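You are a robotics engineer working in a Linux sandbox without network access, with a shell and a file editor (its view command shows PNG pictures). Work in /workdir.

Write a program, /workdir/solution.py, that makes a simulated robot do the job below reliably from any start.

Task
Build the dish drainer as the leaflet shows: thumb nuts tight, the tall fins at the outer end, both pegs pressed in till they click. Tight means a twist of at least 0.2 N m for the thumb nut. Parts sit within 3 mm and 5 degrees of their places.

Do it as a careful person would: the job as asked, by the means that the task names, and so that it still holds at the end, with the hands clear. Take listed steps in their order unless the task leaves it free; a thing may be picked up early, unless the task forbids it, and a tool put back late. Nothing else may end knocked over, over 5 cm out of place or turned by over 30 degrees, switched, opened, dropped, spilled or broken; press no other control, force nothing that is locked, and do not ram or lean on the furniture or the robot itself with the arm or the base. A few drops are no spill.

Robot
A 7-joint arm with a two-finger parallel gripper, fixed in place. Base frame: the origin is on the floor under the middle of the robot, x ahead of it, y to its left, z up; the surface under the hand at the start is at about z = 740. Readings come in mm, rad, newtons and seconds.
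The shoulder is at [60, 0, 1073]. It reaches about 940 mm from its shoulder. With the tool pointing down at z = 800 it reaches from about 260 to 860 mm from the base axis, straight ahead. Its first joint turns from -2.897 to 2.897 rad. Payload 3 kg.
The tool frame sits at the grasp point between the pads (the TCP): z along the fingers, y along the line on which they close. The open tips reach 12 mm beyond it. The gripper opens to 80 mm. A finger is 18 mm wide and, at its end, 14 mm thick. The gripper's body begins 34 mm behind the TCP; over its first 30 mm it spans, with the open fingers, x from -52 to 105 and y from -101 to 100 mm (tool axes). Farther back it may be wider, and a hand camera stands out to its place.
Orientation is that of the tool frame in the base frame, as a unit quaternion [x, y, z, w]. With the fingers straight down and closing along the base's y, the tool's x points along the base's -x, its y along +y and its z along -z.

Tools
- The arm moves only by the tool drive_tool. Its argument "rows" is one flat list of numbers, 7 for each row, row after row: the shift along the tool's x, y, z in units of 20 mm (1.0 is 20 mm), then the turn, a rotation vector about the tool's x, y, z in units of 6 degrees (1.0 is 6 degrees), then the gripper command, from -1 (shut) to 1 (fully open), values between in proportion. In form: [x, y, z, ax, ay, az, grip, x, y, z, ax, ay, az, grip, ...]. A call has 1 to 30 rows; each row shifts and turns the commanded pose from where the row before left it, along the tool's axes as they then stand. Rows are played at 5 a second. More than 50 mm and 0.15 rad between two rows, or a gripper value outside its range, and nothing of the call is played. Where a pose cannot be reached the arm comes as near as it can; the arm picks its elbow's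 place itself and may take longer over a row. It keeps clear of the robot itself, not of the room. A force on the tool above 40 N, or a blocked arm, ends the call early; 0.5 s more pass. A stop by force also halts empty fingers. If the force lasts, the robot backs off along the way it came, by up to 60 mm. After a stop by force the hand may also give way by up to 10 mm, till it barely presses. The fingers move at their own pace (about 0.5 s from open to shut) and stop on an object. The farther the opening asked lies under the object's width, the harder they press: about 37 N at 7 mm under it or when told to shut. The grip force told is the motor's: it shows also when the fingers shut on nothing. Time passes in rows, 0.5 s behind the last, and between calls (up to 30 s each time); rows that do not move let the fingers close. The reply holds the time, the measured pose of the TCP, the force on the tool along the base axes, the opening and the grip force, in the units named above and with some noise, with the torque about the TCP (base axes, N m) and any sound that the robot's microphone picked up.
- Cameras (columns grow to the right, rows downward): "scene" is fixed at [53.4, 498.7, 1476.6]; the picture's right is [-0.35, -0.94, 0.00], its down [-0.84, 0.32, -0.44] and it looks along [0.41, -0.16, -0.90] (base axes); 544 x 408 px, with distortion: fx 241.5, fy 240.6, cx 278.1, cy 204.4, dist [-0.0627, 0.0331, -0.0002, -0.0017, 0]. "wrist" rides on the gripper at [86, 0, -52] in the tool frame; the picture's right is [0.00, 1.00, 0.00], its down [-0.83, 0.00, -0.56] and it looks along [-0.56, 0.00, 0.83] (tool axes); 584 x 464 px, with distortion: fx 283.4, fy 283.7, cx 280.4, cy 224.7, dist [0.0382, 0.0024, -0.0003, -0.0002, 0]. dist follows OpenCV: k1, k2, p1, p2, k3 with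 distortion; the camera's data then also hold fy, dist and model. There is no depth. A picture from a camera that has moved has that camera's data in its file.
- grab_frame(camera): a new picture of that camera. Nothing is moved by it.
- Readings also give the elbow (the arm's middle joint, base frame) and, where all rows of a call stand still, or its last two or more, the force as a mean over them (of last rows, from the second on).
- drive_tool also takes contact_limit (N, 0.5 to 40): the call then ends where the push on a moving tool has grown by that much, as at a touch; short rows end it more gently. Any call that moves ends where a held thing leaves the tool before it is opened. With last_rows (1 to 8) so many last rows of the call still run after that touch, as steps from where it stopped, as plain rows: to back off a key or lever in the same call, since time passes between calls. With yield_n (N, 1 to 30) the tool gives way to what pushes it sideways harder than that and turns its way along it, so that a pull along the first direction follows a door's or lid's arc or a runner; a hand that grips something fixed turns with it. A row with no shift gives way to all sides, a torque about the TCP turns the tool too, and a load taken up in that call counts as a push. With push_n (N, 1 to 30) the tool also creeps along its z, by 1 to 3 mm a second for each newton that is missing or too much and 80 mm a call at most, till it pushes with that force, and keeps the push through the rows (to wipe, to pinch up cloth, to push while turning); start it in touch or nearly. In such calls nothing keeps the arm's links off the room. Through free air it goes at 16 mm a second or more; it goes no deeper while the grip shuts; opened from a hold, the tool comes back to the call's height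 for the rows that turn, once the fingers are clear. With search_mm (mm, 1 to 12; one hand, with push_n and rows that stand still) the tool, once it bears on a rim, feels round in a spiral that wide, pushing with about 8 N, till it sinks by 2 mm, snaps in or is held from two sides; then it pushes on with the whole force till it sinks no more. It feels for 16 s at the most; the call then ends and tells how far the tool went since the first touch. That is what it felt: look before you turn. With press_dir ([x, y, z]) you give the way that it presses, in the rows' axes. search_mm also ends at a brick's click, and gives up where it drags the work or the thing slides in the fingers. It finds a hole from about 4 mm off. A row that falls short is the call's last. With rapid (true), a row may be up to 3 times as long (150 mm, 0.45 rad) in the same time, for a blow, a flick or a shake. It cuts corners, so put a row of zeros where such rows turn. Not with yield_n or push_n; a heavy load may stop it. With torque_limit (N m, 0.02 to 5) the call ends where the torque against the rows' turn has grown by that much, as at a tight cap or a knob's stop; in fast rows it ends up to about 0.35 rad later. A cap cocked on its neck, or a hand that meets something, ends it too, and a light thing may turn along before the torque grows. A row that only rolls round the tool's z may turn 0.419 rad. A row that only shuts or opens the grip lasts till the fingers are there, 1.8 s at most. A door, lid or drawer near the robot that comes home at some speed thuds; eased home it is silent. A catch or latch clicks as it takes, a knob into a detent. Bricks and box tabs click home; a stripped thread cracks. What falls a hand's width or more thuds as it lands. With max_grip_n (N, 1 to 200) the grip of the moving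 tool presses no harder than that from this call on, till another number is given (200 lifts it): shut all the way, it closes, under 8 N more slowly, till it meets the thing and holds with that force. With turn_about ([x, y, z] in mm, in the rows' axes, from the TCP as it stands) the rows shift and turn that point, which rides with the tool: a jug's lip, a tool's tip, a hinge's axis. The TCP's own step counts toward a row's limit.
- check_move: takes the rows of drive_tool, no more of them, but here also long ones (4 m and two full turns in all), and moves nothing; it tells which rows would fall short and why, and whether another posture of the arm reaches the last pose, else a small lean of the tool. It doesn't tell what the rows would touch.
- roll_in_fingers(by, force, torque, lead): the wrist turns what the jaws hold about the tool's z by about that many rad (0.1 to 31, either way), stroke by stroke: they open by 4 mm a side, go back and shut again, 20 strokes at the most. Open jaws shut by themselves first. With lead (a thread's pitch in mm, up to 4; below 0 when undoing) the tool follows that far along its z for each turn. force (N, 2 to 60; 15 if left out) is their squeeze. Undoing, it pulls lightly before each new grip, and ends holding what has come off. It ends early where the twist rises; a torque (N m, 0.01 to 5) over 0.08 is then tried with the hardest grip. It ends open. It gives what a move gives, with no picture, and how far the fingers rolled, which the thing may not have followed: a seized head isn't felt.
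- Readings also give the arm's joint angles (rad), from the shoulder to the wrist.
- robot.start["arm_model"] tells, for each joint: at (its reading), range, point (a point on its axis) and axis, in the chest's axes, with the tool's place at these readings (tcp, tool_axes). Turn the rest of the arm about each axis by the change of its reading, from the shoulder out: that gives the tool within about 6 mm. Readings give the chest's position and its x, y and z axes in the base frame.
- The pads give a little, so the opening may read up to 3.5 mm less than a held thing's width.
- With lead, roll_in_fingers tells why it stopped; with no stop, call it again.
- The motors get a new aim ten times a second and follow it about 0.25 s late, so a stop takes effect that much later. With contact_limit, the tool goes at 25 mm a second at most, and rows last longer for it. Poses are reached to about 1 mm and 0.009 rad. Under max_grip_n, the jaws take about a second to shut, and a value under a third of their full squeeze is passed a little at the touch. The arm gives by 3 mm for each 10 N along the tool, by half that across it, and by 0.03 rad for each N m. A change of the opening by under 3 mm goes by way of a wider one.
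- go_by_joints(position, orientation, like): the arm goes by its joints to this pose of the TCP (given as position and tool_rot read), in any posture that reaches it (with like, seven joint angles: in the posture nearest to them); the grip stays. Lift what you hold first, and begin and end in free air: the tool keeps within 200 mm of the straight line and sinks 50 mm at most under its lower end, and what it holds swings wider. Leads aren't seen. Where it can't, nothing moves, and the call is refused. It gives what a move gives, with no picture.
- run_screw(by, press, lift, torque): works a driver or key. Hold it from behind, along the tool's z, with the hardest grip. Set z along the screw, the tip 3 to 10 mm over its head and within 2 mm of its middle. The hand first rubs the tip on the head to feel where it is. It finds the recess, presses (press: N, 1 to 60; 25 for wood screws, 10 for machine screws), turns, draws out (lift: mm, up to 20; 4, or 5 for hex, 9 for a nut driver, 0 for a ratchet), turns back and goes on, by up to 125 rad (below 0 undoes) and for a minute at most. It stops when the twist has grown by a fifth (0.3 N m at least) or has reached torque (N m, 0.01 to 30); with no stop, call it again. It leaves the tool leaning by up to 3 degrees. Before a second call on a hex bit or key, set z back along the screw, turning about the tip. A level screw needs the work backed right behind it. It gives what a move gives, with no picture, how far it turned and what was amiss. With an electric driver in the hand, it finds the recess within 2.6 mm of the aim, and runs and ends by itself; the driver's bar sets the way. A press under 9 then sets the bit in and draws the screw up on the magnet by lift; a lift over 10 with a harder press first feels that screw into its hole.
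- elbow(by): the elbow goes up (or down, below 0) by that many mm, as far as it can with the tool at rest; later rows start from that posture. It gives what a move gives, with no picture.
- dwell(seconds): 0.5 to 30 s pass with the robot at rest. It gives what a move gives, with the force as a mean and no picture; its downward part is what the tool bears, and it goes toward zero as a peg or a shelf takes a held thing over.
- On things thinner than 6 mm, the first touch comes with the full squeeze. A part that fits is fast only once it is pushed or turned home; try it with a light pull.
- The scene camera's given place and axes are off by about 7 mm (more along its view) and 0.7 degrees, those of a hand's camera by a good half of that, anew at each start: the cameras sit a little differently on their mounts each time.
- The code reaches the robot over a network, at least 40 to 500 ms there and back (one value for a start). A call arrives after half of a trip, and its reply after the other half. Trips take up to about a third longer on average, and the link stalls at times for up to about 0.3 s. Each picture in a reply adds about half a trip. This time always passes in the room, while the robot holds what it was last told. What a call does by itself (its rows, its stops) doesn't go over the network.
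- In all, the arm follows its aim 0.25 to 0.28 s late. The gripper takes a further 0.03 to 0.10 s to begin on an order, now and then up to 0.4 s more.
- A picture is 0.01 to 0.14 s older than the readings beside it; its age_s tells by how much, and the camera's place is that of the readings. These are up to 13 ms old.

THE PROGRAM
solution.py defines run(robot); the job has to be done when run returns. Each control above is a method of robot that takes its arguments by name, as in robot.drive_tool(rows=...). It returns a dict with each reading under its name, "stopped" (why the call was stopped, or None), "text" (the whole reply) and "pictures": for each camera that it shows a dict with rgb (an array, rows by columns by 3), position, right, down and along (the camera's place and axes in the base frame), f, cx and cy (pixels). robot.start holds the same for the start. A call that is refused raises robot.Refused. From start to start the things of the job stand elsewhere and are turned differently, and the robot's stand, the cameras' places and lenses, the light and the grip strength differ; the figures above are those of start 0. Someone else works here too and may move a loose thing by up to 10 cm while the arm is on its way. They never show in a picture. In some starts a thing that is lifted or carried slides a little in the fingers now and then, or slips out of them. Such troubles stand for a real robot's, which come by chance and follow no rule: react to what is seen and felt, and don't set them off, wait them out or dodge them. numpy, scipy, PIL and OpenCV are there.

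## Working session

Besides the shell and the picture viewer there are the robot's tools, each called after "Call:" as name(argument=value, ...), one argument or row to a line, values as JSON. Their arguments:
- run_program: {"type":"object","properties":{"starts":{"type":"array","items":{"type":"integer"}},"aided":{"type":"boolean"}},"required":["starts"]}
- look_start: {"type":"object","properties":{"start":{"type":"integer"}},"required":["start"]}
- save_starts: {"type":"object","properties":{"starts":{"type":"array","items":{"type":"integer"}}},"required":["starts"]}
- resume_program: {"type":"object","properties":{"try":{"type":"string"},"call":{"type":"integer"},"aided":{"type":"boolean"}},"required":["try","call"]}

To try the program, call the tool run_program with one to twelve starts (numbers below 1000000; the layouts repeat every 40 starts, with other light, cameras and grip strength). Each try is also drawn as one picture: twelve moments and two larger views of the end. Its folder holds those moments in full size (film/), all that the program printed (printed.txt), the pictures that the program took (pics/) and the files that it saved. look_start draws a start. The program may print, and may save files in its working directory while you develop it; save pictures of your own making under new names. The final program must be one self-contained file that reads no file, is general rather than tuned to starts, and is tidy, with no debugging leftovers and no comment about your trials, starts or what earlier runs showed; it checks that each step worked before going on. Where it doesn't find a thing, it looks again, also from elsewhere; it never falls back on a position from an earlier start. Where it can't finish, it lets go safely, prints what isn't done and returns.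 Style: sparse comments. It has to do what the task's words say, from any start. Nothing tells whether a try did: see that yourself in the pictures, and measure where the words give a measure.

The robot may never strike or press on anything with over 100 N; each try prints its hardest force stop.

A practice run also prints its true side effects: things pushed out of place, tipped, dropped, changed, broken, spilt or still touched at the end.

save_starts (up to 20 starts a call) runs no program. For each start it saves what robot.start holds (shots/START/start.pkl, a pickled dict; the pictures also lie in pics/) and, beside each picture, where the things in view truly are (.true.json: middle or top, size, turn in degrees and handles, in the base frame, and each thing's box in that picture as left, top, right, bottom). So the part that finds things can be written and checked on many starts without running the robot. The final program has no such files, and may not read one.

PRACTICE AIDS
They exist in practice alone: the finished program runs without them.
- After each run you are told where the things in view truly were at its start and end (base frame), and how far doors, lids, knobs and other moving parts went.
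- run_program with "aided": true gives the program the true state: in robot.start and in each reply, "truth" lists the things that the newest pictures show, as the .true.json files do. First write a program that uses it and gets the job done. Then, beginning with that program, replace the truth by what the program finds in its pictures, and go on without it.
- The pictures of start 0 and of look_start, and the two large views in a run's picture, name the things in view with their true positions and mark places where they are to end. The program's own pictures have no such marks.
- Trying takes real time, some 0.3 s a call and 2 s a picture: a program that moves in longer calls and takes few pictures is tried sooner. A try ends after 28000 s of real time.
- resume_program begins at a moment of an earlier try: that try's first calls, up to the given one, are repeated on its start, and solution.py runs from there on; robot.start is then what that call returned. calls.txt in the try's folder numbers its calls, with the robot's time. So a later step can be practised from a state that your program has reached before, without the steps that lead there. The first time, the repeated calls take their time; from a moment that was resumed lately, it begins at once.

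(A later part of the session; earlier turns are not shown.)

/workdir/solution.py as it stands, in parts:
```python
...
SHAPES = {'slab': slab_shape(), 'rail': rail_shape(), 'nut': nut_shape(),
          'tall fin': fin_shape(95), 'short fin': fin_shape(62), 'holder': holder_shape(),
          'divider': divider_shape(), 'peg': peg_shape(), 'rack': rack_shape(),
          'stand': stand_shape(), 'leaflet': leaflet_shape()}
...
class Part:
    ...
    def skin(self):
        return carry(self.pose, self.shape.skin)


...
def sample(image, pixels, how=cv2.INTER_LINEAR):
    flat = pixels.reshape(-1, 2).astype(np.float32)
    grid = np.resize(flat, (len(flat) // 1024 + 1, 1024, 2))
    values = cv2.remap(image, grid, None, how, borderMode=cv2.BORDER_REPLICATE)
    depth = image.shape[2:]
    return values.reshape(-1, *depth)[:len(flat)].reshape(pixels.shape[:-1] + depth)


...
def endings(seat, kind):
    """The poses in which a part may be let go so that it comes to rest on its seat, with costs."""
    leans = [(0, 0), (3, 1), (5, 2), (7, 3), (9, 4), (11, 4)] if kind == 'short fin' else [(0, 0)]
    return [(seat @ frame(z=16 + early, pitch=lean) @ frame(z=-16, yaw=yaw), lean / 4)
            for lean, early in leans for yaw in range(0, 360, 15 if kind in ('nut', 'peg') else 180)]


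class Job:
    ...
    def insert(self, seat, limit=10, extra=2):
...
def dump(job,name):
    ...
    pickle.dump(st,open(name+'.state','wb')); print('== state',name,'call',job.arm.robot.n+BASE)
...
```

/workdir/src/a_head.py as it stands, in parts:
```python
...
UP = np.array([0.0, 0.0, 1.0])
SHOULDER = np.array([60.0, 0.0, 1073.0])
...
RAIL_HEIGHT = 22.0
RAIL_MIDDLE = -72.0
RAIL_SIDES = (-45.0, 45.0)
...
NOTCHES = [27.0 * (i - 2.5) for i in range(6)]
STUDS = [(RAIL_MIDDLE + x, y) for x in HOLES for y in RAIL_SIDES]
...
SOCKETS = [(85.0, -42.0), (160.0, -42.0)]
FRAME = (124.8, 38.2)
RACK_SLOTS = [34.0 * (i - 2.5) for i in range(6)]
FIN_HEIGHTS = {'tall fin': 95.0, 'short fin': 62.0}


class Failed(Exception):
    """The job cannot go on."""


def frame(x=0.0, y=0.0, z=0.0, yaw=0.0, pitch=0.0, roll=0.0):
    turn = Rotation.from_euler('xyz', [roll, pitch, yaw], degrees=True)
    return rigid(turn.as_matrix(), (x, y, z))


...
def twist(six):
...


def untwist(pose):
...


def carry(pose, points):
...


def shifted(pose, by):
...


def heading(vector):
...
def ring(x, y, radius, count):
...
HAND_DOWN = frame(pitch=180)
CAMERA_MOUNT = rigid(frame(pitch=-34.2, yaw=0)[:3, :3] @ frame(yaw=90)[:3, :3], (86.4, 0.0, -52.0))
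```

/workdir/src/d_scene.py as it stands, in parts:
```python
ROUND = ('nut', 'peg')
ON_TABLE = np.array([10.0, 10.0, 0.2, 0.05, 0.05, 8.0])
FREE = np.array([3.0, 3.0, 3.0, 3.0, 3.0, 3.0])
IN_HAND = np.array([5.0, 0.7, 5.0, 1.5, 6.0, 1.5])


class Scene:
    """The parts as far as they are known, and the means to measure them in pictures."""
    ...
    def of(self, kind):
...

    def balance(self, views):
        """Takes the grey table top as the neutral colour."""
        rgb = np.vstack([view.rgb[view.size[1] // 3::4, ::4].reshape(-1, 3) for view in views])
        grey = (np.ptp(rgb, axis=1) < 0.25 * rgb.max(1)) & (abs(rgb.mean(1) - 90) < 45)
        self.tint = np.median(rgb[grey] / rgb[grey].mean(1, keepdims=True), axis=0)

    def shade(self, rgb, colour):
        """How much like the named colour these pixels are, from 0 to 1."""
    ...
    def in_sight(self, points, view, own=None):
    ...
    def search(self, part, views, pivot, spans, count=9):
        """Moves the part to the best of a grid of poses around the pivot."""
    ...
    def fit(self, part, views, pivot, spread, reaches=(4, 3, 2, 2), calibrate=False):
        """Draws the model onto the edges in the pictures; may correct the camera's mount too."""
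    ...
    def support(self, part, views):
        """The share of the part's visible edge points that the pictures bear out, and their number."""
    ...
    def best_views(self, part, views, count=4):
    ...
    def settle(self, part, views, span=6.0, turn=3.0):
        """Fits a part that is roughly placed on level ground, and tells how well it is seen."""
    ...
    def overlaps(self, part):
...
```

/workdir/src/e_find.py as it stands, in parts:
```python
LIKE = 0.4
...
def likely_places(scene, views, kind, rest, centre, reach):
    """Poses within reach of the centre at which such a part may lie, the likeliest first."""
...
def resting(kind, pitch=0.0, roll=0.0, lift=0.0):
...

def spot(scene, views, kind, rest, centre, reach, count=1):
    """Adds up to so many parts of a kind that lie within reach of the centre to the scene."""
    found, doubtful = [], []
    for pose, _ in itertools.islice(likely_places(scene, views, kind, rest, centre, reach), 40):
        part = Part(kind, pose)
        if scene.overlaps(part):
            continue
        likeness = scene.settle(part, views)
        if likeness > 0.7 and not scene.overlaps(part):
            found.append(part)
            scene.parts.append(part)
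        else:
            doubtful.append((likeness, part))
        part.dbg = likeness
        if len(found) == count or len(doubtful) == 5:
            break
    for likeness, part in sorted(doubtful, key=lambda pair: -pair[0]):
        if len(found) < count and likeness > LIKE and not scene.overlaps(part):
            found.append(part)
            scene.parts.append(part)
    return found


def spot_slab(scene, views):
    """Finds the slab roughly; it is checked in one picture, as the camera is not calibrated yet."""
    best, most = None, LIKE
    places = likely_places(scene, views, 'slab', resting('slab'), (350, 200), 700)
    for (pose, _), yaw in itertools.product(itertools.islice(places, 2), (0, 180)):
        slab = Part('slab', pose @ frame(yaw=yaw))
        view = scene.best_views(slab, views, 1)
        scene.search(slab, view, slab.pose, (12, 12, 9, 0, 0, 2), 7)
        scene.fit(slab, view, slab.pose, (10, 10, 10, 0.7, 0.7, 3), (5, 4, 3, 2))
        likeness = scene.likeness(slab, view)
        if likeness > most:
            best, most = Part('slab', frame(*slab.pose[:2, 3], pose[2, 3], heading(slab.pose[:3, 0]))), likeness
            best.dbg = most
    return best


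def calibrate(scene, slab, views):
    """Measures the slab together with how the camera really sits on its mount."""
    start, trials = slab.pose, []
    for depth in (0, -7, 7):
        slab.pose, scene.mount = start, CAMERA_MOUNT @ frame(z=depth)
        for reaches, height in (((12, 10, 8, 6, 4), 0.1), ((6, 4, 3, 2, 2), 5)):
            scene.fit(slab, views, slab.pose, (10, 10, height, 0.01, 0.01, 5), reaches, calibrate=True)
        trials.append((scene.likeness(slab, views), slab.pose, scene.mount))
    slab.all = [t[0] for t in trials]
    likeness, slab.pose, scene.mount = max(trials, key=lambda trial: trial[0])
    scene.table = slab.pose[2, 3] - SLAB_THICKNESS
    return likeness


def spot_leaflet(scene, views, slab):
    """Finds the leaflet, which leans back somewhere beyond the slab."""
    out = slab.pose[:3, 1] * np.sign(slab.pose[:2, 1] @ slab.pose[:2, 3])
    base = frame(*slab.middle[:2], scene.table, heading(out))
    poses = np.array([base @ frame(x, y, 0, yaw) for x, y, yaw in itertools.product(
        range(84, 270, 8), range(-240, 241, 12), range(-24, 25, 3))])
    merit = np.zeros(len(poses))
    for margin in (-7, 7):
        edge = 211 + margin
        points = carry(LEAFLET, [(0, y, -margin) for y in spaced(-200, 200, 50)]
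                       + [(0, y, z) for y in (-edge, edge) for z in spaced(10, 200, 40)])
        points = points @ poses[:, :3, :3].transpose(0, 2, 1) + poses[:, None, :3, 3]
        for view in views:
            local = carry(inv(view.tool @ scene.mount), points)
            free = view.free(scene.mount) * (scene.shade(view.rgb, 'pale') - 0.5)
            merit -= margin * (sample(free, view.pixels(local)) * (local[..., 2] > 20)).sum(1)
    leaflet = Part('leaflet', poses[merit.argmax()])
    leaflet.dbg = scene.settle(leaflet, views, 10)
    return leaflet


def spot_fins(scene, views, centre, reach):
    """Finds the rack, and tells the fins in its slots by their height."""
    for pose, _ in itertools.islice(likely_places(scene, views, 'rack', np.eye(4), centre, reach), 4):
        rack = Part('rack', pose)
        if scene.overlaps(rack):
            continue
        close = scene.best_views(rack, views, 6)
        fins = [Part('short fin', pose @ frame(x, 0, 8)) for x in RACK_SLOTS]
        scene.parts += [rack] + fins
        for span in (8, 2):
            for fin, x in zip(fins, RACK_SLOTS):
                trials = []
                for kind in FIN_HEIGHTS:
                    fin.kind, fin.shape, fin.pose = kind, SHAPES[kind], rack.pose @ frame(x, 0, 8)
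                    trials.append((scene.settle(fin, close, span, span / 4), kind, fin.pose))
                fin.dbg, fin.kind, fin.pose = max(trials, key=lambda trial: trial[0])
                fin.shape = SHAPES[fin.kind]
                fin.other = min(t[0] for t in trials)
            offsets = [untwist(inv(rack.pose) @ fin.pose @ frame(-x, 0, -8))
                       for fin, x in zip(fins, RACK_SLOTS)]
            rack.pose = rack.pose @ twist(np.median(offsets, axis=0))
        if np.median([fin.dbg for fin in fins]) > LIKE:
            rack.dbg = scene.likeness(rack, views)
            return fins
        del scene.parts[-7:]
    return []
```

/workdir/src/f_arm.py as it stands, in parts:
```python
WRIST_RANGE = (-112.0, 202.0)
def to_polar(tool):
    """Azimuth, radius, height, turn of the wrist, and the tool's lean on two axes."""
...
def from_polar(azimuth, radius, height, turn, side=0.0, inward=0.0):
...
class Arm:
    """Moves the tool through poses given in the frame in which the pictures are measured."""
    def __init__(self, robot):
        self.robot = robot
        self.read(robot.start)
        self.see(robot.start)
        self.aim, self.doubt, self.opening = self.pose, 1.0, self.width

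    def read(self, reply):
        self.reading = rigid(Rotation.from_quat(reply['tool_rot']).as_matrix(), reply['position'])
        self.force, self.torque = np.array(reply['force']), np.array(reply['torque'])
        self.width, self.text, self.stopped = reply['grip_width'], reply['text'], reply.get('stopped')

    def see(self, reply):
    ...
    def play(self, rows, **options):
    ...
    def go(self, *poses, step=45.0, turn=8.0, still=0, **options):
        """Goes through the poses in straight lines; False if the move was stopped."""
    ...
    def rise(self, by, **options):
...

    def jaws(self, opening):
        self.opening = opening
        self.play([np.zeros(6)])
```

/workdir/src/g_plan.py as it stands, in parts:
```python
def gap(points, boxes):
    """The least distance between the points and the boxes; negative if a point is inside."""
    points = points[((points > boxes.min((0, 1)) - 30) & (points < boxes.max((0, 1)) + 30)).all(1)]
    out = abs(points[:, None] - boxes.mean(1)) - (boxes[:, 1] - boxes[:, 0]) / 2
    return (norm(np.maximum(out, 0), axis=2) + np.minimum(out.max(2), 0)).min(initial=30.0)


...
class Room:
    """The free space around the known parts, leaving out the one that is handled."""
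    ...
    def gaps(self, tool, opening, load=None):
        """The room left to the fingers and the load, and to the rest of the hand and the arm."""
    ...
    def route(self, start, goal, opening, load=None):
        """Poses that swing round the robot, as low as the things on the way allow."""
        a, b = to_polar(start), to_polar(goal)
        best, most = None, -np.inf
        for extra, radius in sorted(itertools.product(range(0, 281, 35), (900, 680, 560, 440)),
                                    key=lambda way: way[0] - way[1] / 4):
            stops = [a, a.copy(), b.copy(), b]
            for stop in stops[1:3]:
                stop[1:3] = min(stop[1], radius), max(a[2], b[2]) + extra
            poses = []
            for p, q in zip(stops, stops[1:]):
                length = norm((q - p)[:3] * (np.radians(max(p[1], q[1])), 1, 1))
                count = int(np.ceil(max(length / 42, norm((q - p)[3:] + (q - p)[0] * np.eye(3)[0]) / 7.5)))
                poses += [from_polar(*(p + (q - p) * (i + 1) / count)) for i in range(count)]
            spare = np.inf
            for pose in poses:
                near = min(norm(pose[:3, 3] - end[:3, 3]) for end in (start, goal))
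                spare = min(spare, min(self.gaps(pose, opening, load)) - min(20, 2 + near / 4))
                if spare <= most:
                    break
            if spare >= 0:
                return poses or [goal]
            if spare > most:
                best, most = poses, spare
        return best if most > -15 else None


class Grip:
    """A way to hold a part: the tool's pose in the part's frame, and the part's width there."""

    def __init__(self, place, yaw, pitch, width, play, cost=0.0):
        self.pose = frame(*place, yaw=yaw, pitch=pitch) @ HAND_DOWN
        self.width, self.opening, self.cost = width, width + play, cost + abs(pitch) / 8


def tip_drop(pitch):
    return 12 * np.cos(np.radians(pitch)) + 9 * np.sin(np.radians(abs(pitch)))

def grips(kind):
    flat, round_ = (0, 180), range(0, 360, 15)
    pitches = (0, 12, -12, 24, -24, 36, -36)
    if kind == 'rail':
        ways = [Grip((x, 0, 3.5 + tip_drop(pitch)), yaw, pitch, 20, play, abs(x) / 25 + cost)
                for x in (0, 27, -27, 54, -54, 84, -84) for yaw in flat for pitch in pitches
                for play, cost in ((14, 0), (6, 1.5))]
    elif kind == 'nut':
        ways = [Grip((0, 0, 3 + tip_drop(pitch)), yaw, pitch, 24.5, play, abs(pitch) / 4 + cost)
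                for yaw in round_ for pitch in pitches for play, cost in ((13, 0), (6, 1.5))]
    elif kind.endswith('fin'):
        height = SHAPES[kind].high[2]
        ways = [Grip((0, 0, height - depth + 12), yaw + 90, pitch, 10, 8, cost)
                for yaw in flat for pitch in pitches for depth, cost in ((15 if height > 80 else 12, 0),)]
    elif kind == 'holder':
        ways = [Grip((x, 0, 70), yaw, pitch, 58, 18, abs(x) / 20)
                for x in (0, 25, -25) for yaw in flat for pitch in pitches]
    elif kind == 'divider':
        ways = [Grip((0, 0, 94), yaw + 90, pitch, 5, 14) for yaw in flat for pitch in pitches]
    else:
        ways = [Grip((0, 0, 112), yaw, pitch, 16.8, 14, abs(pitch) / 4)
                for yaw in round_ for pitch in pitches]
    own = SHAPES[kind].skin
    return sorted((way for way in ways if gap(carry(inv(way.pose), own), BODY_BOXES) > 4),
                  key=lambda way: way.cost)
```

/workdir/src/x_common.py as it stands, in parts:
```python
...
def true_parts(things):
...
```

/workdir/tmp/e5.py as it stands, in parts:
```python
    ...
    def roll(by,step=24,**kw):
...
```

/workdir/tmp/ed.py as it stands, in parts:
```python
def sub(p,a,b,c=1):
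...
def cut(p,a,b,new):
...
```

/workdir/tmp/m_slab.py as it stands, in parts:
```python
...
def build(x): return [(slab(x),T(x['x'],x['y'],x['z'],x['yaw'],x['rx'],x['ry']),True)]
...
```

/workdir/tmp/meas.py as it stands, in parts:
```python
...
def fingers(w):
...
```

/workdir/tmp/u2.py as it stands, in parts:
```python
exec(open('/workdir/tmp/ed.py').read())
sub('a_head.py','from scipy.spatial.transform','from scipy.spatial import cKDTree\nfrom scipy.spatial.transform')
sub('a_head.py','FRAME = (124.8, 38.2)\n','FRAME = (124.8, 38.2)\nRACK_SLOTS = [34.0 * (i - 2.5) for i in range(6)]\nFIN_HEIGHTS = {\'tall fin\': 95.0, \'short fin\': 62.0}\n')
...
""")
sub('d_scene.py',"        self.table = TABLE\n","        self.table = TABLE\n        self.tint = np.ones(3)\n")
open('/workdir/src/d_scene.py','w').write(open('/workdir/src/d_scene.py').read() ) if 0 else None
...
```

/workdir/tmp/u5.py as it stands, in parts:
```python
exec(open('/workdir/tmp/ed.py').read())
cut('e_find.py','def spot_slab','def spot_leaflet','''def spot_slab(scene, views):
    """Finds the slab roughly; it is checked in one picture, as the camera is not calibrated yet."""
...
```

```bash
cd /workdir && cat > tmp/u6.py <<'E'
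exec(open('/workdir/tmp/ed.py').read())
sub('a_head.py','''    """The job cannot go on."""
''','''    """The job cannot go on."""


class Setback(Exception):
    """A step went wrong and may be tried again."""
''')
sub('d_scene.py',"FREE = np.array([3.0, 3.0, 3.0, 3.0, 3.0, 3.0])\nIN_HAND = np.array([5.0, 0.7, 5.0, 1.5, 6.0, 1.5])\n","")
sub('d_scene.py',"    def balance(",'''    def loose(self, kind):
        return [part for part in self.of(kind) if part.seat is None]

    def balance(''')
cut('e_find.py','def spot(','def spot_slab','''def spot(scene, views, kind, rest, centre, reach):
    """Adds missing parts of a kind that lie within reach of the centre to the scene."""
    def keep(likeness, part, enough):
        if scene.lacks(kind) and likeness > enough and not scene.overlaps(part):
            scene.parts.append(part)
            note('  found', kind, part.middle, '%.2f' % likeness)  #dbg
            return True
        return False

    doubtful = []
    for pose, _ in itertools.islice(likely_places(scene, views, kind, rest, centre, reach), 40):
        part = Part(kind, pose)
        if not scene.overlaps(part):
            likeness = scene.settle(part, views)
            if not keep(likeness, part, 0.7):
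                doubtful.append((likeness, part))
        if not scene.lacks(kind) or len(doubtful) == 5:
            break
    for likeness, part in sorted(doubtful, key=lambda pair: -pair[0]):
        keep(likeness, part, LIKE)


''')
cut('e_find.py','def spot_fins',None,'''def spot_fins(scene, views, centre, reach):
    """Finds the rack, and tells the fins in its slots by their height."""
    scene.parts = [part for part in scene.parts if part.kind != 'rack']
    for pose, _ in itertools.islice(likely_places(scene, views, 'rack', np.eye(4), centre, reach), 4):
        rack = Part('rack', pose)
        if scene.overlaps(rack):
            continue
        close = scene.best_views(rack, views, 6)
        fins = [Part('short fin', pose @ frame(x, 0, 8)) for x in RACK_SLOTS]
        scene.parts += [rack] + fins
        for span in (8, 2):
            seen = []
            for fin, x in zip(fins, RACK_SLOTS):
                trials = []
                for kind in FIN_HEIGHTS:
                    fin.kind, fin.shape, fin.pose = kind, SHAPES[kind], rack.pose @ frame(x, 0, 8)
                    trials.append((scene.settle(fin, close, span, span / 4), kind, fin.pose))
                likeness, fin.kind, fin.pose = max(trials, key=lambda trial: trial[0])
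                fin.shape = SHAPES[fin.kind]
                if likeness > 0.55:
                    seen.append((fin, untwist(inv(rack.pose) @ fin.pose @ frame(-x, 0, -8))))
            if seen:
                rack.pose = rack.pose @ twist(np.median([offset for _, offset in seen], axis=0))
        del scene.parts[-7:]
        note('  rack', rack.middle, [fin.kind[0] for fin, _ in seen])  #dbg
        if seen:
            scene.parts += [rack] + [fin for fin, _ in seen]
            return


def is_gone(scene, part, views):
    """Whether the pictures show the part's place well, and the part is not there."""
    views = scene.best_views(part, views, 2)
    if max(scene.in_sight(part.skin[::3], view, part).mean() for view in views) < 0.15:
        return False
    trial = Part(part.kind, part.pose)
    trial, part.pose = part.pose, part.pose
    gone = scene.likeness(part, views) < 0.45 and scene.settle(part, views, 4, 2) < 0.4
    part.pose = trial
    return gone


def take_stock(scene, views, centre, reach):
    """Looks for the parts that are missing from the scene."""
    if scene.lacks('tall fin') or scene.lacks('short fin'):
        if not scene.of('rack'):
            spot_fins(scene, views, centre, reach)
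    if scene.lacks('stand'):
        spot(scene, views, 'stand', resting('stand'), centre, reach)
    for stand, (kind, lift) in itertools.product(scene.of('stand'), (('divider', 18), ('peg', 6))):
        if scene.lacks(kind):
            spot(scene, views, kind, resting(kind, lift=lift), stand.middle, 90)
    for kind in ('holder', 'rail', 'nut'):
        if scene.lacks(kind):
            spot(scene, views, kind, resting(kind), centre, reach)


''')
sub('e_find.py',"    trial = Part(part.kind, part.pose)\n    trial, part.pose = part.pose, part.pose\n","    pose = part.pose\n")
sub('e_find.py',"    part.pose = trial\n","    part.pose = pose\n")
sub('e_find.py',"            best.dbg = most\n","")
sub('e_find.py',"    slab.all = [t[0] for t in trials]\n","")
sub('e_find.py',"leaflet.dbg = scene.settle(leaflet, views, 10)","scene.settle(leaflet, views, 10)")
sub('d_scene.py',"    def balance(",'''    def lacks(self, kind):
        return len(self.of(kind)) < STOCK[kind]

    def balance(''')
sub('a_head.py',"\n\nclass Failed","""STOCK = {'rail': 2, 'nut': 4, 'tall fin': 3, 'short fin': 3, 'holder': 1, 'divider': 1, 'peg': 2,
         'rack': 1, 'stand': 1}


class Failed""")
sub('f_arm.py',"        self.robot = robot\n","        self.robot, self.heard = robot, ''\n")
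sub('f_arm.py',"        self.width, self.text, self.stopped = reply['grip_width'], reply['text'], reply.get('stopped')\n","        self.width, self.stopped = reply['grip_width'], reply.get('stopped')\n        self.heard += str(reply.get('heard') or '')\n")
cut('f_arm.py',"    def jaws(",None,'''    def roll(self, by, step, **options):
        count = int(np.ceil(abs(by) / step)) or 1
        self.aim = self.aim @ frame(yaw=by)
        return self.play([np.r_[np.zeros(5), by / count / 6]] * count, **options)

    def jaws(self, opening, squeeze=200):
        self.opening = opening
        self.play([np.zeros(6)], max_grip_n=squeeze)


def looking_at(point, bearing, slant, distance):
    """The pose of the tool from which the camera sees the point, clear of the fingers."""
    tool = frame(yaw=bearing, pitch=34 - slant) @ HAND_DOWN
    camera = tool @ CAMERA_MOUNT
    return shifted(tool, point - distance * (camera[:3, 2] - 0.15 * camera[:3, 1]) - camera[:3, 3])


''')
sub('g_plan.py',"""        best, most = None, -np.inf
""","""        hang = 12 if load is None else max(12, load[1, 2])
        level = max(a[2], b[2], self.table + HEADROOM + hang)
        best, most = None, -np.inf
""")
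sub('g_plan.py',"max(a[2], b[2]) + extra","level + extra")
sub('g_plan.py',"def gap(","HEADROOM = 140.0\n\n\ndef gap(")
sub('g_plan.py',"""        return best if most > -15 else None
""","""        return best if most > -15 else None

    def sweep(self, tool):
        \"\"\"The widest range through which the upright hand may turn here.\"\"\"
        turns = np.arange(WRIST_RANGE[0] + 7, WRIST_RANGE[1] - 6, 5.0)
        room = np.array([self.gaps(from_polar(*to_polar(tool)[:3], turn), 34)[1] for turn in turns])
        for margin, enough in ((18, 140), (14, 90), (10, 55), (7, 35), (4, 15)):
            ends = np.flatnonzero(np.diff(np.r_[False, room > margin, False])).reshape(-1, 2)
            low, high = max(turns[ends - (0, 1)], key=np.ptp, default=(0, 0))
            if high - low >= enough:
                return low, high
        raise Setback('there is no room to turn the nut')
""")
cut('g_plan.py',"    elif kind == 'holder':","    elif kind == 'divider':","""    elif kind == 'holder':
        ways = [Grip((x, 0, 70), yaw, pitch, 58, 18, abs(x) / 20)
                for x in (0, 25, -25) for yaw in flat for pitch in pitches]
        ways += [Grip((x, y, 72), yaw + 90, pitch, 3, 16, 5 + abs(y) / 20)
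                 for x in (48.5, -48.5) for y in (0, 8, -8) for yaw in flat for pitch in pitches]
""")
cut('g_plan.py',"        height = SHAPES[kind].high[2]","    elif kind == 'holder'","""        height = FIN_HEIGHTS[kind] - 3 * (kind == 'tall fin')
        ways = [Grip((0, 0, height), yaw + 90, pitch, 10, 8) for yaw in flat for pitch in pitches]
""")
E
python3 tmp/u6.py; cat > src/h_job.py <<'E'
STEPS = ([('rail', frame(RAIL_MIDDLE, y)) for y in RAIL_SIDES]
         + [('nut', frame(x, y, RAIL_HEIGHT)) for x, y in STUDS]
         + [('tall fin', frame(RAIL_MIDDLE + x, 0, 1.5)) for x in NOTCHES[:3]]
         + [('short fin', frame(RAIL_MIDDLE + x, 0, 1.5)) for x in NOTCHES[3:]]
         + [('holder', frame(*FRAME)), ('divider', frame(*FRAME, 3.3))]
         + [('peg', frame(x, y, -12)) for x, y in SOCKETS])
# How far above its seat a part first meets the drainer, and how far above it sliding in ends.
ENGAGE = {'rail': (33, 0), 'nut': (11, 8), 'tall fin': (21, 0), 'short fin': (21, 0),
          'holder': (9, 0), 'divider': (79, 0), 'peg': (12, 4)}
THREAD_PITCH = 1.5
TIGHT = 0.3


def endings(seat, kind):
    """The poses in which a part may be let go so that it comes to rest on its seat, with costs."""
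    leans = [(0, 0), (3, 0.5), (5, 1.5), (7, 3), (9, 4), (11, 4)][:6 if kind == 'short fin' else 1]
    return [(seat @ frame(z=16 + early, pitch=lean) @ frame(z=-16, yaw=yaw), lean / 2.5)
            for lean, early in leans for yaw in range(0, 360, 15 if kind in ROUND else 180)]


class Hand:
    """Looking, travelling, and picking up and putting down."""

    def __init__(self, robot):
        self.arm, self.scene = Arm(robot), Scene()
        self.slab = self.held = self.grip = self.in_hand = None
        self.overview = []

    def travel(self, goal):
        arm, load = self.arm, None
        if self.held:
            points = carry(self.in_hand, self.held.shape.skin)
            load = np.array([points.min(0), points.max(0)])
        poses = Room(self.scene, self.held).route(arm.aim, goal, max(arm.opening, arm.width), load)
        if poses is None:
            raise Setback('there is no free way')
        arrived = arm.go(*poses, step=49, turn=8.5, still=1)
        self.check_hold()
        if not arrived or norm((arm.pose - goal)[:3, 3]) > 12:
            note('  travel', arm.stopped, (arm.pose - goal)[:3, 3])  #dbg
            arm.aim = arm.pose
            arm.rise(30, step=15, contact_limit=15)
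            raise Setback('the arm was stopped on its way')

    def check_hold(self):
        if self.held and self.arm.width < 0.3 * self.grip.width:
            part, self.held = self.held, None
            self.scene.parts.remove(part)
            self.last_seen[part.kind] = np.r_[self.arm.pose[:2, 3], self.scene.table]
            self.arm.aim = self.arm.pose
            note('  LOST', self.arm.pose[:3, 3], self.arm.stopped, self.arm.heard)  #dbg
            raise Setback(f'the {part.kind} slipped out of the fingers')

    def look(self):
        view = self.arm.look()
        if self.held:
            self.held.pose = view.tool @ self.in_hand
        return view

    def look_from(self, poses, count=9):
        views, room = [], Room(self.scene, self.held)
        for pose in poses:
            if len(views) < count and min(room.gaps(pose, 80)) > 20:
                self.travel(pose)
                views.append(self.look())
        return views

    def look_over(self, point):
        bearing = heading(point - SHOULDER)
        ways = ((-55, 30), (0, 12), (55, 30), (0, 48), (25, 52), (-25, 52), (110, 30))
        return self.look_from([looking_at(point, bearing + turn, slant, 310) for turn, slant in ways], 3)

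    def survey(self):
        arm, scene = self.arm, self.scene
        arm.opening = 80
        bearings = sorted(range(-45, 100, 28), reverse=to_polar(arm.aim)[0] > 25)
        for radius, lean in ((440, -10), (520, 5), (380, 0)):
            self.overview += self.look_from([from_polar(b, radius, 1090, 0, 0, -lean * -1) for b in bearings])
            scene.balance(self.overview)
            self.slab = spot_slab(scene, self.overview)
            if self.slab:
                break
            bearings.reverse()
        else:
            raise Failed('the slab was not found')
        scene.parts = [self.slab]
        leaflet = spot_leaflet(scene, self.overview, self.slab)
        scene.parts.append(leaflet)
        top = self.slab.pose[:3, 3]
        for ways in (((-70, 29, 280), (0, 6, 270), (0, 52, 270), (70, 29, 280)),
                     ((100, 25, 320), (35, 45, 300), (-35, 15, 300), (-100, 25, 320))):
            self.overview += self.look_from([looking_at(top, heading(top - SHOULDER) + turn, *way)
                                             for turn, *way in ways])
            if calibrate(scene, self.slab, self.overview) > 0.75:
                break
        else:
            raise Failed('the slab could not be measured')
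        scene.settle(leaflet, self.overview)
        note('mount', untwist(inv(CAMERA_MOUNT) @ scene.mount), 'table', scene.table, len(self.overview))  #dbg
        take_stock(scene, self.overview, top, 620)
        self.last_seen = {}
        for kind in STOCK:
            self.find(kind)

    def forget_what_is_gone(self, views):
        """Drops the loose things that are no longer in their places; tells if there were any."""
        scene = self.scene
        gone = [part for part in scene.parts if part.kind in STOCK and part.kind not in ('rack', 'stand')
                and part.seat is None and part is not self.held and is_gone(scene, part, views)]
        for part in gone:
            note('  GONE', part.kind, part.middle)  #dbg
            scene.parts.remove(part)
            self.last_seen[part.kind] = part.middle
        return bool(gone)

    def find(self, kind):
        """Looks from ever more places until all things of a kind are accounted for."""
        middle = to_polar(self.slab.pose)[0]
        places = [from_polar(middle + turn, radius, self.scene.table, 0)[:3, 3] for radius, turn in
                  ((700, 25), (700, 0), (720, -25), (680, -45), (400, -40), (350, 0), (400, 40), (650, 50))]
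        for place in [self.last_seen.pop(kind)] * (1) + places if kind in self.last_seen else places:
            if not self.scene.lacks(kind):
                return
            self.arm.opening = 80
            views = self.look_over(place)
            if views:
                self.forget_what_is_gone(views)
                take_stock(self.scene, views, place, 280)
        if self.scene.lacks(kind):
            raise Failed(f'a {kind} was not found')

    def best_grip(self, part, seat):
        """The least costly grip for picking the part up and, if one is given, for its seat."""
        room = Room(self.scene, part)
        best, least, known = None, np.inf, {}

        def crowding(tool, opening):
            key = (*np.round(tool[:3].ravel(), 2) + 0.0, opening)
            if key not in known:
                known[key] = room.crowding(tool, opening, 70) + abs(to_polar(tool)[3] - 20) / 400
            return known[key]

        for grip in grips(part.kind):
            if grip.cost >= least:
                break
            cost = grip.cost + crowding(part.pose @ grip.pose, grip.opening)
            if seat is not None and part.kind == 'nut':
                cost += 0 if (part.pose @ grip.pose)[2, 2] < -0.999 else np.inf
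            elif seat is not None and cost < least:
                cost += min(crowding(self.slab.pose @ end @ grip.pose, grip.width + 3.5) + extra
                            for end, extra in endings(seat, part.kind))
            if cost < least:
                best, least = grip, cost
        return least, best

    def pick(self, part, grip):
        arm, scene = self.arm, self.scene
        tool = part.pose @ grip.pose
        note('pick', part.kind, part.middle, 'grip', untwist(grip.pose @ HAND_DOWN).round(), 'turn %.0f' % to_polar(tool)[3])  #dbg
        arm.opening = max(grip.opening, 56)
        self.travel(shifted(tool, max(60, scene.table + HEADROOM - tool[2, 3]) * UP))
        view = self.look()
        before = part.pose  #dbg
        if self.forget_what_is_gone([view]):
            raise Setback('something has been moved')
        likeness = scene.settle(part, [view], 4, 2)
        note('  seen %.2f' % likeness, untwist(inv(before) @ part.pose).round(1))  #dbg
        tool = part.pose @ grip.pose
        above = shifted(tool, (part.skin[:, 2].max() + 22 - tool[2, 3]) * UP)
        arm.opening = grip.opening
        arrived = arm.go(above, step=18) and arm.go(tool, step=4, contact_limit=6)
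        if arrived or norm((arm.pose - tool)[:3, 3]) < 2.5:
            arm.jaws(0)
        note('  width', arm.width, arm.force, untwist(inv(tool) @ arm.pose).round(1), arm.stopped)  #dbg
        if abs(arm.width - grip.width + 0.5) > 2.4:
            arm.jaws(grip.opening)
            arm.go(shifted(above, 30 * UP), step=8)
            raise Setback(f'the {part.kind} was missed')
        offset = untwist(inv(arm.pose) @ part.pose @ grip.pose) * (1, 0, 1, 0, 1, 0)
        self.held, self.grip, self.in_hand = part, grip, twist(offset) @ inv(grip.pose)
        arm.rise(28, step=7)
        self.check_hold()
        arm.rise(30, step=15)
        self.check_hold()

    def measure_held(self, view):
        """Corrects the part's pose in the fingers, where it may have slid."""
        part, scene = self.held, self.scene
        trials = []
        for spans, spread, penalty in ((np.zeros(6), (0.4, 0.15, 0.4, 0.2, 0.6, 0.2), 0),
                                       ((9, 0, 9, 0, 12, 0), (2, 0.15, 2, 0.2, 3, 0.2), 0.1)):
            part.pose = view.tool @ self.in_hand
            scene.search(part, [view], view.tool, spans, 19)
            scene.fit(part, [view], view.tool, spread, (4, 3, 2, 2))
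            trials.append((scene.support(part, [view])[0] - penalty, part.pose))
            note('  in hand %.2f' % (trials[-1][0] + penalty), untwist(inv(view.tool) @ part.pose @ inv(self.in_hand)).round(1))  #dbg
        _, part.pose = max(trials, key=lambda trial: trial[0])
        self.in_hand = inv(view.tool) @ part.pose

    def let_go(self, opening):
        self.arm.jaws(opening)
        self.held = None
        self.arm.rise(24, step=6)
        self.arm.rise(40, step=20, still=1)

    def put_down(self):
        """Stands the held part on a free patch of the table, within easy reach."""
        arm, scene, part = self.arm, self.scene, self.held
        room, others = Room(scene, part), cKDTree(Room(scene, part).cloud[:, :2])
        middle, options = to_polar(self.slab.pose)[0], []
        for turn, radius, yaw in itertools.product(range(-48, 49, 4), range(320, 700, 25), (0, 90, 180, 270)):
            pose = from_polar(middle + turn, radius, scene.table, yaw) @ HAND_DOWN @ resting(part.kind)
            space = others.query(carry(pose, part.shape.skin[::7])[:, :2])[0].min()
            if space > 20:
                options.append((abs(radius - 480) / 20 - min(space, 90), pose))
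        for _, pose in sorted(options, key=lambda option: option[0]):
            tool = pose @ inv(self.in_hand)
            if is_table(scene, self.overview, carry(pose, part.shape.skin[::7])) and room.crowding(
                    tool, self.grip.opening, 70) < 3:
                self.travel(shifted(tool, 40 * UP))
                self.measure_held(self.look())
                arm.go(shifted(pose @ inv(self.in_hand), 12 * UP), step=10)
                arm.rise(-20, step=2, contact_limit=4)
                part.pose = pose
                note('  put down', part.kind, part.middle)  #dbg
                return self.let_go(self.grip.opening)
        raise Failed(f'there is no room to put the {part.kind} down')


class Job(Hand):
    """The steps of the leaflet."""

    def fetch(self, kind, seat):
        for other in [kind] + list(self.last_seen):
            self.find(other)
        options = [(*self.best_grip(part, seat), part) for part in self.scene.loose(kind)]
        cost, grip, part = min(options, key=lambda option: option[0])
        if grip is None:
            options = [(*self.best_grip(part, None), part) for part in self.scene.loose(kind)]
            cost, grip, part = min(options, key=lambda option: option[0])
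            if grip is None:
                raise Failed(f'no {kind} is within reach')
            self.pick(part, grip)
            self.put_down()
            return self.fetch(kind, seat)
        self.pick(part, grip)

    def measure_slab(self, view):
        scene, slab = self.scene, self.slab
        before = slab.pose
        scene.fit(slab, [view], before, (0.4, 0.4, 0.02, 0.01, 0.01, 0.15))
        note('  slab', untwist(inv(before) @ slab.pose).round(1)[[0, 1, 5]], '%.2f %d' % scene.support(slab, [view]))  #dbg
        for part in scene.parts:
            if part.seat is not None:
                part.pose = slab.pose @ part.seat

    def tool_for(self, end):
        return self.slab.pose @ end @ inv(self.in_hand)

    def height_over(self, end):
        return self.arm.pose[2, 3] - self.tool_for(end)[2, 3]

    def slide_in(self, end):
        """Lowers the held part into its place, feeling for the opening if it catches."""
        arm = self.arm
        engage, home = ENGAGE[self.held.kind]
        for _ in range(4):
            self.travel(shifted(self.tool_for(end), (engage + 28) * UP))
            view = self.look()
            self.measure_held(view)
            self.measure_slab(view)
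            for height in (12, 7, 4):
                arm.go(shifted(self.tool_for(end), (engage + height) * UP), step=6, turn=2)
            for feel in (False, False, True):
                if feel:
                    down = [float(value) for value in -arm.aim[2, :3]]
                    arm.play([np.zeros(6)] * 5, push_n=8, search_mm=3, press_dir=down)
                else:
                    arm.go(shifted(arm.aim, -(self.height_over(end) - home + 2.5) * UP), step=2, contact_limit=6)
                self.check_hold()
                note('  down', feel, (arm.pose - self.tool_for(end))[:3, 3].round(1), arm.force, (arm.stopped or '')[:30 + 60 * feel])  #dbg
                if self.height_over(end) < home + 2:
                    return
            arm.rise(engage + 20 - self.height_over(end), step=5)
        raise Setback(f'the {self.held.kind} did not go in')

    def place(self, seat):
        part, opening = self.held, self.grip.width + 3.5
        room = Room(self.scene, part)
        end, _ = min(endings(seat, part.kind), key=lambda end: (
            room.crowding(self.tool_for(end[0]), opening, ENGAGE[part.kind][0] + 28) + end[1]
            + abs(to_polar(self.tool_for(end[0]))[3] - 20) / 400))
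        note('  end', untwist(inv(seat) @ end).round(), np.round(room.gaps(self.tool_for(end), opening)))  #dbg
        self.slide_in(end)
        if part.kind == 'peg':
            self.press()
        self.let_go(opening if part.kind in FIN_HEIGHTS else self.grip.opening)

    def press(self):
        arm = self.arm
        arm.heard = ''
        for _ in range(16):
            arm.rise(-1.3, step=0.7)
            note('  press', arm.force[2], arm.heard)  #dbg
            if 'snap' in arm.heard or 'click' in arm.heard:
                return
            if arm.force[2] > 30:
                break
        arm.rise(25, step=3)
        raise Setback('the peg did not click')

    def screw(self, seat):
        arm = self.arm
        seated = self.slab.pose @ seat @ self.grip.pose
        low, high = Room(self.scene, self.held).sweep(seated)
        axes = from_polar(*to_polar(seated)[:3], high) @ inv(self.grip.pose)
        end = seat @ frame(yaw=heading(axes[:3, 0]) - heading(self.slab.pose[:3, 0]))
        self.slide_in(end)
        arm.rise(-1)
        stud = to_polar(self.slab.pose @ seat)[:2]
        start, floor, turned = arm.aim[2, 3], self.tool_for(end)[2, 3], high - low
        arm.jaws(0, 12)
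        arm.roll(20, 7)
        arm.roll(high - low - 20, 23.9, torque_limit=0.1)
        arm.rise(3, step=1, contact_limit=3.5)
        note('  sweep', low, high, 'pull', arm.force, (arm.stopped or '')[:30])  #dbg
        if not arm.stopped and arm.force[2] > -2.5:
            arm.jaws(0)
            arm.rise(20, step=5)
            raise Setback('the nut did not catch the thread')
        part, self.held = self.held, None
        part.seat, part.pose = seat, self.slab.pose @ seat
        snug = False
        while turned < 4000:
            arm.jaws(34)
            arm.roll(to_polar(arm.aim)[3] - high, 23.9)
            arm.go(from_polar(*stud, max(floor, start - THREAD_PITCH * turned / 360), high))
            arm.jaws(0, 200 if snug else 9)
            if snug:
                free = arm.roll(min(high - low, 72), 2.5, torque_limit=TIGHT)
            else:
                free = arm.roll(high - low, 23.9, torque_limit=0.1)
            turned += high - to_polar(arm.pose)[3] + 10
            turned -= 10
            note('  stroke %.0f' % turned, arm.width, arm.force, arm.torque[2], (arm.stopped or '')[:60])  #dbg
            if snug and not free:
                return self.let_go(34)
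            snug = not free
        self.let_go(34)
        raise Failed('a nut does not get tight')

    def misfit(self, part, views):
        """How far a part lies from its seat, in mm and degrees, and how well it is seen."""
        seat = part.pose = self.slab.pose @ part.seat
        self.scene.fit(part, views, seat, (1, 1, 1, 0.3, 3 if part.kind in FIN_HEIGHTS else 0.3, 0.3), (6, 4, 3, 2))
        error, likeness = untwist(inv(seat) @ part.pose), self.scene.likeness(part, views)
        part.pose = seat
        note('  sits', part.kind, error.round(1), '%.2f' % likeness)  #dbg
        return error, likeness

    def install(self, kind, seat):
        for _ in range(8):
            try:
                if self.held is None:
                    self.fetch(kind, seat)
                part = self.held
                (self.screw if kind == 'nut' else self.place)(seat)
                part.seat = seat
                view = self.look()
                self.measure_slab(view)
                self.misfit(part, [view])
                return
            except Setback as setback:
                note('  SETBACK', setback)  #dbg
                trouble = setback
        raise Failed(trouble)

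    def inspect(self):
        self.arm.opening = 80
        views = self.look_over(carry(self.slab.pose, (-60, 0, 40))) + self.look_over(carry(self.slab.pose, (120, 0, 50)))
        for part in self.scene.parts:
            if part.seat is not None:
                self.misfit(part, self.scene.best_views(part, views, 3))


def run(robot):
    robot = Spy(robot)  #dbg
    job, left = Job(robot), list(STEPS)
    try:
        job.survey()
        while left:
            job.install(*left[0])
            left.pop(0)
        job.inspect()
    except (Failed, Setback, robot.Refused) as trouble:
        print(f'Stopped: {trouble}. Not done:', ', '.join(kind for kind, _ in left))
        if job.held:
            job.put_down()


E
python3 - <<'E'
exec(open('/workdir/tmp/ed.py').read())
sub('h_job.py',"((440, -10), (520, 5), (380, 0))","((440, 10), (520, -5), (380, 0))")
sub('h_job.py',"-lean * -1","lean")
sub('h_job.py',"        self.overview = []\n","        self.overview, self.last_seen = [], {}\n")
sub('h_job.py',"        self.last_seen = {}\n        for kind","        for kind")
sub('h_job.py',"        for place in [self.last_seen.pop(kind)] * (1) + places if kind in self.last_seen else places:\n","        if kind in self.last_seen:\n            places.insert(0, self.last_seen.pop(kind))\n        for place in places:\n")
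sub('h_job.py',"            turned += high - to_polar(arm.pose)[3] + 10\n            turned -= 10\n","            turned += max(5, high - to_polar(arm.pose)[3])\n")
sub('e_find.py',"def take_stock(",'''def is_table(scene, views, points):
    """Whether the pictures show bare table under and around these points."""
    points = np.vstack([points * (1, 1, 0) + (*offset, scene.table) for offset in ring(0, 0, 25, 6)])
    grey = total = 0
    for view in views:
        pixels = view.pixels(carry(inv(view.tool @ scene.mount), points))
        seen = scene.in_sight(points, view)
        grey, total = grey + seen * scene.shade(sample(view.rgb, pixels), 'grey'), total + seen
    return np.all(grey > 0.7 * total)


def take_stock(''')
E
cat > src/y_dev.py <<'E'
import pickle,traceback,time
np.set_printoptions(suppress=True,precision=1,linewidth=200)
SPY=None
def note(*a): print('%4.0f'%(SPY.last['time_s'] if SPY else 0),*[round(float(x),2) if isinstance(x,(float,np.floating)) else x for x in a],file=LOG,flush=True)
LOG=open('log.txt','w') if 'lib' not in globals().get('__mode__','') else None
class Spy:
    def __init__(s,robot):
        global SPY; SPY=s
        s.r=robot; s.start=robot.start; s.Refused=robot.Refused; s.n=0; s.last=robot.start; s.truth=robot.start.get('truth',[])
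    def __getattr__(s,name):
        f=getattr(s.r,name)
        def call(**kw):
            o=f(**kw); s.n+=1
            if 'position' in o: s.last=o
            if 'truth' in o: s.truth=o['truth']
            if o.get('heard'): note('  HEARD',o['heard'])
            s.reply=o
            return o
        return call
_look=Hand.look
def look(self):
    v=_look(self); r=self.arm.robot; n=r.n
    o={**r.last,**r.reply,'mount':self.scene.mount,'tint':self.scene.tint,'parts':[(p.kind,p.pose,p.seat) for p in self.scene.parts],'held':self.scene.parts.index(self.held) if self.held else None}
    pickle.dump(o,open('p%04d.pkl'%n,'wb')); note('  [p%04d]'%n)
    return v
Hand.look=look
_run=run
def run(robot):
    try: _run(robot)
    except Exception: note(traceback.format_exc()); print(traceback.format_exc()[-600:])
    note('END')
E
cat > build.py <<'E'
import sys,glob,re
# build.py -> final; build.py dev [tail.py] -> with logging
src=''.join(open(f).read() for f in sorted(glob.glob('/workdir/src/[a-w]_*.py')))
if len(sys.argv)>1:
    src+=open('/workdir/src/x_common.py').read()+open('/workdir/src/y_dev.py').read()
    if len(sys.argv)>2: src+=open(sys.argv[2]).read()
else: src=''.join(l for l in src.splitlines(True) if '#dbg' not in l)
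open('/workdir/solution.py','w').write(src.rstrip()+'\n')
compile(src,'solution.py','exec')
E
sed -i "s|^np.set_printoptions.*|np.set_printoptions(suppress=True,precision=2,linewidth=200)\ndef note(*a): print(*a) if 'QUIET' not in os.environ else 0|" tmp/lib.py
cat > tmp/feas.py <<'E'
exec(open('/workdir/tmp/lib.py').read()); import json
def layout(s):
    seen={}
    for c in ('scene','wrist'):
        for t in json.load(open(f'/workdir/shots/{s}/pics/000_{c}.true.json'))['things']: seen[(t['name'],tuple(t['centre']))]=t
    sc=Scene(); sc.parts=[p for p in true_parts(seen.values()) if p.kind not in('peg','rack','stand')]; slab=sc.of('slab')[0]
    fins=sc.of('tall fin')+sc.of('short fin')
    if len(fins)==6: sc.parts.append(Part('rack',frame(*np.mean([f.pose[:2,3] for f in fins],0),740,heading(fins[0].pose[:3,0]))))
    for d in sc.of('divider'):
        sc.parts.append(Part('stand',d.pose@frame(56,0,-18)))
        sc.parts+=[Part('peg',d.pose@frame(x,0,-12)) for x in(56,112)]
    out=slab.pose[:3,1]*np.sign(slab.pose[:2,1]@slab.pose[:2,3])
    sc.parts.append(Part('leaflet',frame(*slab.pose[:2,3],740,heading(out))@frame(130)))
    return sc
for s in map(int,sys.argv[1:]):
    j=Job.__new__(Job); sc=j.scene=layout(s); j.slab=sc.of('slab')[0]; out=[]; t=time.time()
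    for kind,seat in STEPS:
        if not sc.loose(kind): out.append('?'); continue
        c,g,p=min([(*j.best_grip(p,seat),p) for p in sc.loose(kind)],key=lambda o:o[0]); tag=''
        if g is None:
            c,g,p=min([(*j.best_grip(p,None),p) for p in sc.loose(kind)],key=lambda o:o[0]); tag='RELAY'
        if kind=='nut':
            try: tag+='<%d>'%np.ptp(Room(sc,p).sweep(j.slab.pose@seat@grips('nut')[0].pose))
            except Setback: tag+='<NONE>'
        out.append('%s%.0f%s'%(kind[0],c,tag)); p.seat=seat; p.pose=j.slab.pose@seat
    print(s,' '.join(out),'%.0fs'%(time.time()-t),flush=True)
E
export OMP_NUM_THREADS=1 OPENBLAS_NUM_THREADS=1; (python3 tmp/feas.py $(seq 0 19) > tmp/o1.txt 2>&1 & python3 tmp/feas.py $(seq 20 39) > tmp/o2.txt 2>&1; wait); cat tmp/o1.txt tmp/o2.txt
```

```text
0 r1 r3 n0<300> n0<50> n0<300> n3<300> t0 t4 t5 s6 s5 s4 h0 d1 p0 p0 9s
1 r1 r1 n0<100> n0<90> n1<300> n6RELAY<300> t0 t3 t4 s6 s5 s8 h2 d1 p0 p0 16s
2 r1 r1 n0<300> n0<115> n0<300> n1<300> t0 t4 t4 s6 s5 s4 h0 d1 p0 p0 8s
3 r1 r3 n0<170> n0<115> n0<300> n0<300> t0 t4 t4 s6 s5 s4 h0 d1 p0 p0 11s
4 r1 r1 n0<300> n0<290> n0<300> n0<300> t0 t4 tinfRELAY s6 s5 s9 h0 d1 p0 p0 8s
5 r1 r1 n0<300> n0<145> n2<300> n3<300> t0 t4 t4 s6 s5 s4 h0 d1 p0 p0 10s
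6 r1 r1 n0<295> n0<115> n0<300> n3<300> t0 t4 t4 s6 s5 s4 h2 d1 p0 p0 8s
7 r1 r2 n0<180> n0<300> n0<300> n0<300> t0 t4 t7 s6 s5 ? h1 d1 p0 p0 7s
8 r1 r5 n0<110> n0<95> n0<300> n3<300> t0 t3 t3 s6 s5 s5 h11 d0 p0 p0 8s
9 r1 r1 n0<125> n0<145> n0<300> n0<300> t0 t3 t4 s6 s5 s4 h6 d1 p0 p0 8s
10 r1 r1 n0<300> n0<145> n0<300> ? t0 t4 t4 s6 s5 s4 h2 d1 p0 p0 8s
11 r1 r1 n0<125> n0<300> n0<300> n0<300> t0 t4 t4 s6 s5 s4 h2 d1 p0 p0 7s
12 r1 rinfRELAY n0<95> n0<100> n0<300> ninfRELAY<300> t0 t4 t4 s6 s5 s7 h0 d1 p0 p0 10s
13 r1 r1 n0<300> n0<300> n0<300> n1<300> t0 t4 t4 s6 s5 s4 h0 d1 p0 p0 7s
14 r1 r2 n0<300> n0<145> n0<300> n1<300> t0 t4 t4 s6 s5 s4 h1 d1 p0 p0 9s
15 r1 r1 n0<140> n0<300> n0<300> n4<300> t0 t3 t4 s6 s5 s4 h2 d1 p0 p0 9s
16 r1 r2 n0<290> n0<300> n0<300> n0<300> t0 t4 t4 s6 s5 s4 h1 d1 p0 p0 8s
17 r1 r3 n0<300> n0<300> n0<300> n1<300> t0 t4 t5 s6 s5 s6 h0 d1 p0 p0 8s
18 r1 r1 n0<300> n0<55> n0<300> n0<300> t0 t4 t4 s6 s5 s4 h0 d1 p0 p0 9s
19 r1 r1 n0<125> n0<90> n0<300> n0<300> t0 t3 t3 s6 s5 s6 h8 d1 p0 p0 9s
20 r1 r3 n0<115> n0<105> n4<300> n10RELAY<300> t0 t4 t4 s6 s5 s5 h1 d1 p0 p0 15s
21 r1 r1 n0<270> n0<300> n0<300> n9RELAY<300> t0 t4 t4 s6 s5 s4 h7 d1 p0 p0 15s
22 r1 r1 n0<100> n0<95> n0<300> n8RELAY<300> t0 t4 t4 s6 s5 s8 h2 d1 p0 p0 12s
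23 r1 r1 n0<140> n0<115> n0<300> n0<300> t0 t4 t4 s6 s5 s4 h1 d1 p0 p0 9s
24 r1 r6 n0<300> n0<300> n0<300> n0<300> t0 t4 t4 s6 s5 s4 h0 d1 p0 p0 9s
25 r1 r1 n0<300> n0<300> n0<300> n5RELAY<300> t0 t4 t4 s6 s5 s4 h0 d1 p0 p0 12s
26 r1 r1 n0<115> n0<95> n2<300> n4<300> t0 t4 t4 s6 s5 s7 h0 d1 p0 p0 8s
27 r1 r3 n0<150> n0<65> n0<300> n4<300> t0 t4 t4 s6 s5 s4 h0 d1 p0 p0 8s
28 r1 r1 n0<105> n0<300> n0<300> n0<300> t0 t4 t4 s6 s5 s4 h2 d1 p0 p0 8s
29 r1 r1 n0<145> n0<115> n0<300> n1<300> t0 t4 t4 s6 s5 s4 h0 d1 p0 p0 8s
30 r1 r4 n0<105> n0<80> n0<300> ? t0 t4 t5 s6 s5 sinfRELAY hinfRELAY d1 p0 p5 6s
31 r1 r1 n0<145> n0<300> n5RELAY<300> n7RELAY<300> t0 t4 t4 s6 s5 s4 h0 d1 p0 p0 20s
32 r1 r5 n0<300> n0<150> n0<300> n0<300> t0 t4 t4 s6 s5 s4 h3 d1 p0 p0 9s
33 r1 r1 n0<105> n0<265> n3<300> n3<300> t0 t4 t4 s6 s5 s4 h7 d1 p0 p0 8s
34 r1 r2 n0<120> n0<300> n0<300> n0<300> t0 t4 t4 s6 s5 s4 h1 d1 p0 p0 9s
35 r1 r1 n0<125> n0<145> ? ? t0 t4 t4 s6 s5 s4 h0 d1 p0 p0 8s
36 r1 r1 n0<300> n0<300> n0<300> n3<300> t0 t4 t4 s6 s5 s4 h2 d1 p0 p0 8s
37 r1 r3 n0<285> n0<100> n0<300> n2<300> t0 t4 t4 s6 s5 s4 hinfRELAY d1 p0 p0 10s
38 r1 r6 n0<300> n0<300> n0<300> n6RELAY<300> t0 t4 t5 s6 s5 s4 h0 d1 p0 p0 19s
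39 r1 r1 n0<145> n0<275> n0<300> n0<300> t0 t4 t4 s6 s5 s4 h0 d1 p0 p0 10s
```

```bash
cd /workdir && python3 build.py dev
```

```text
(no output)
```

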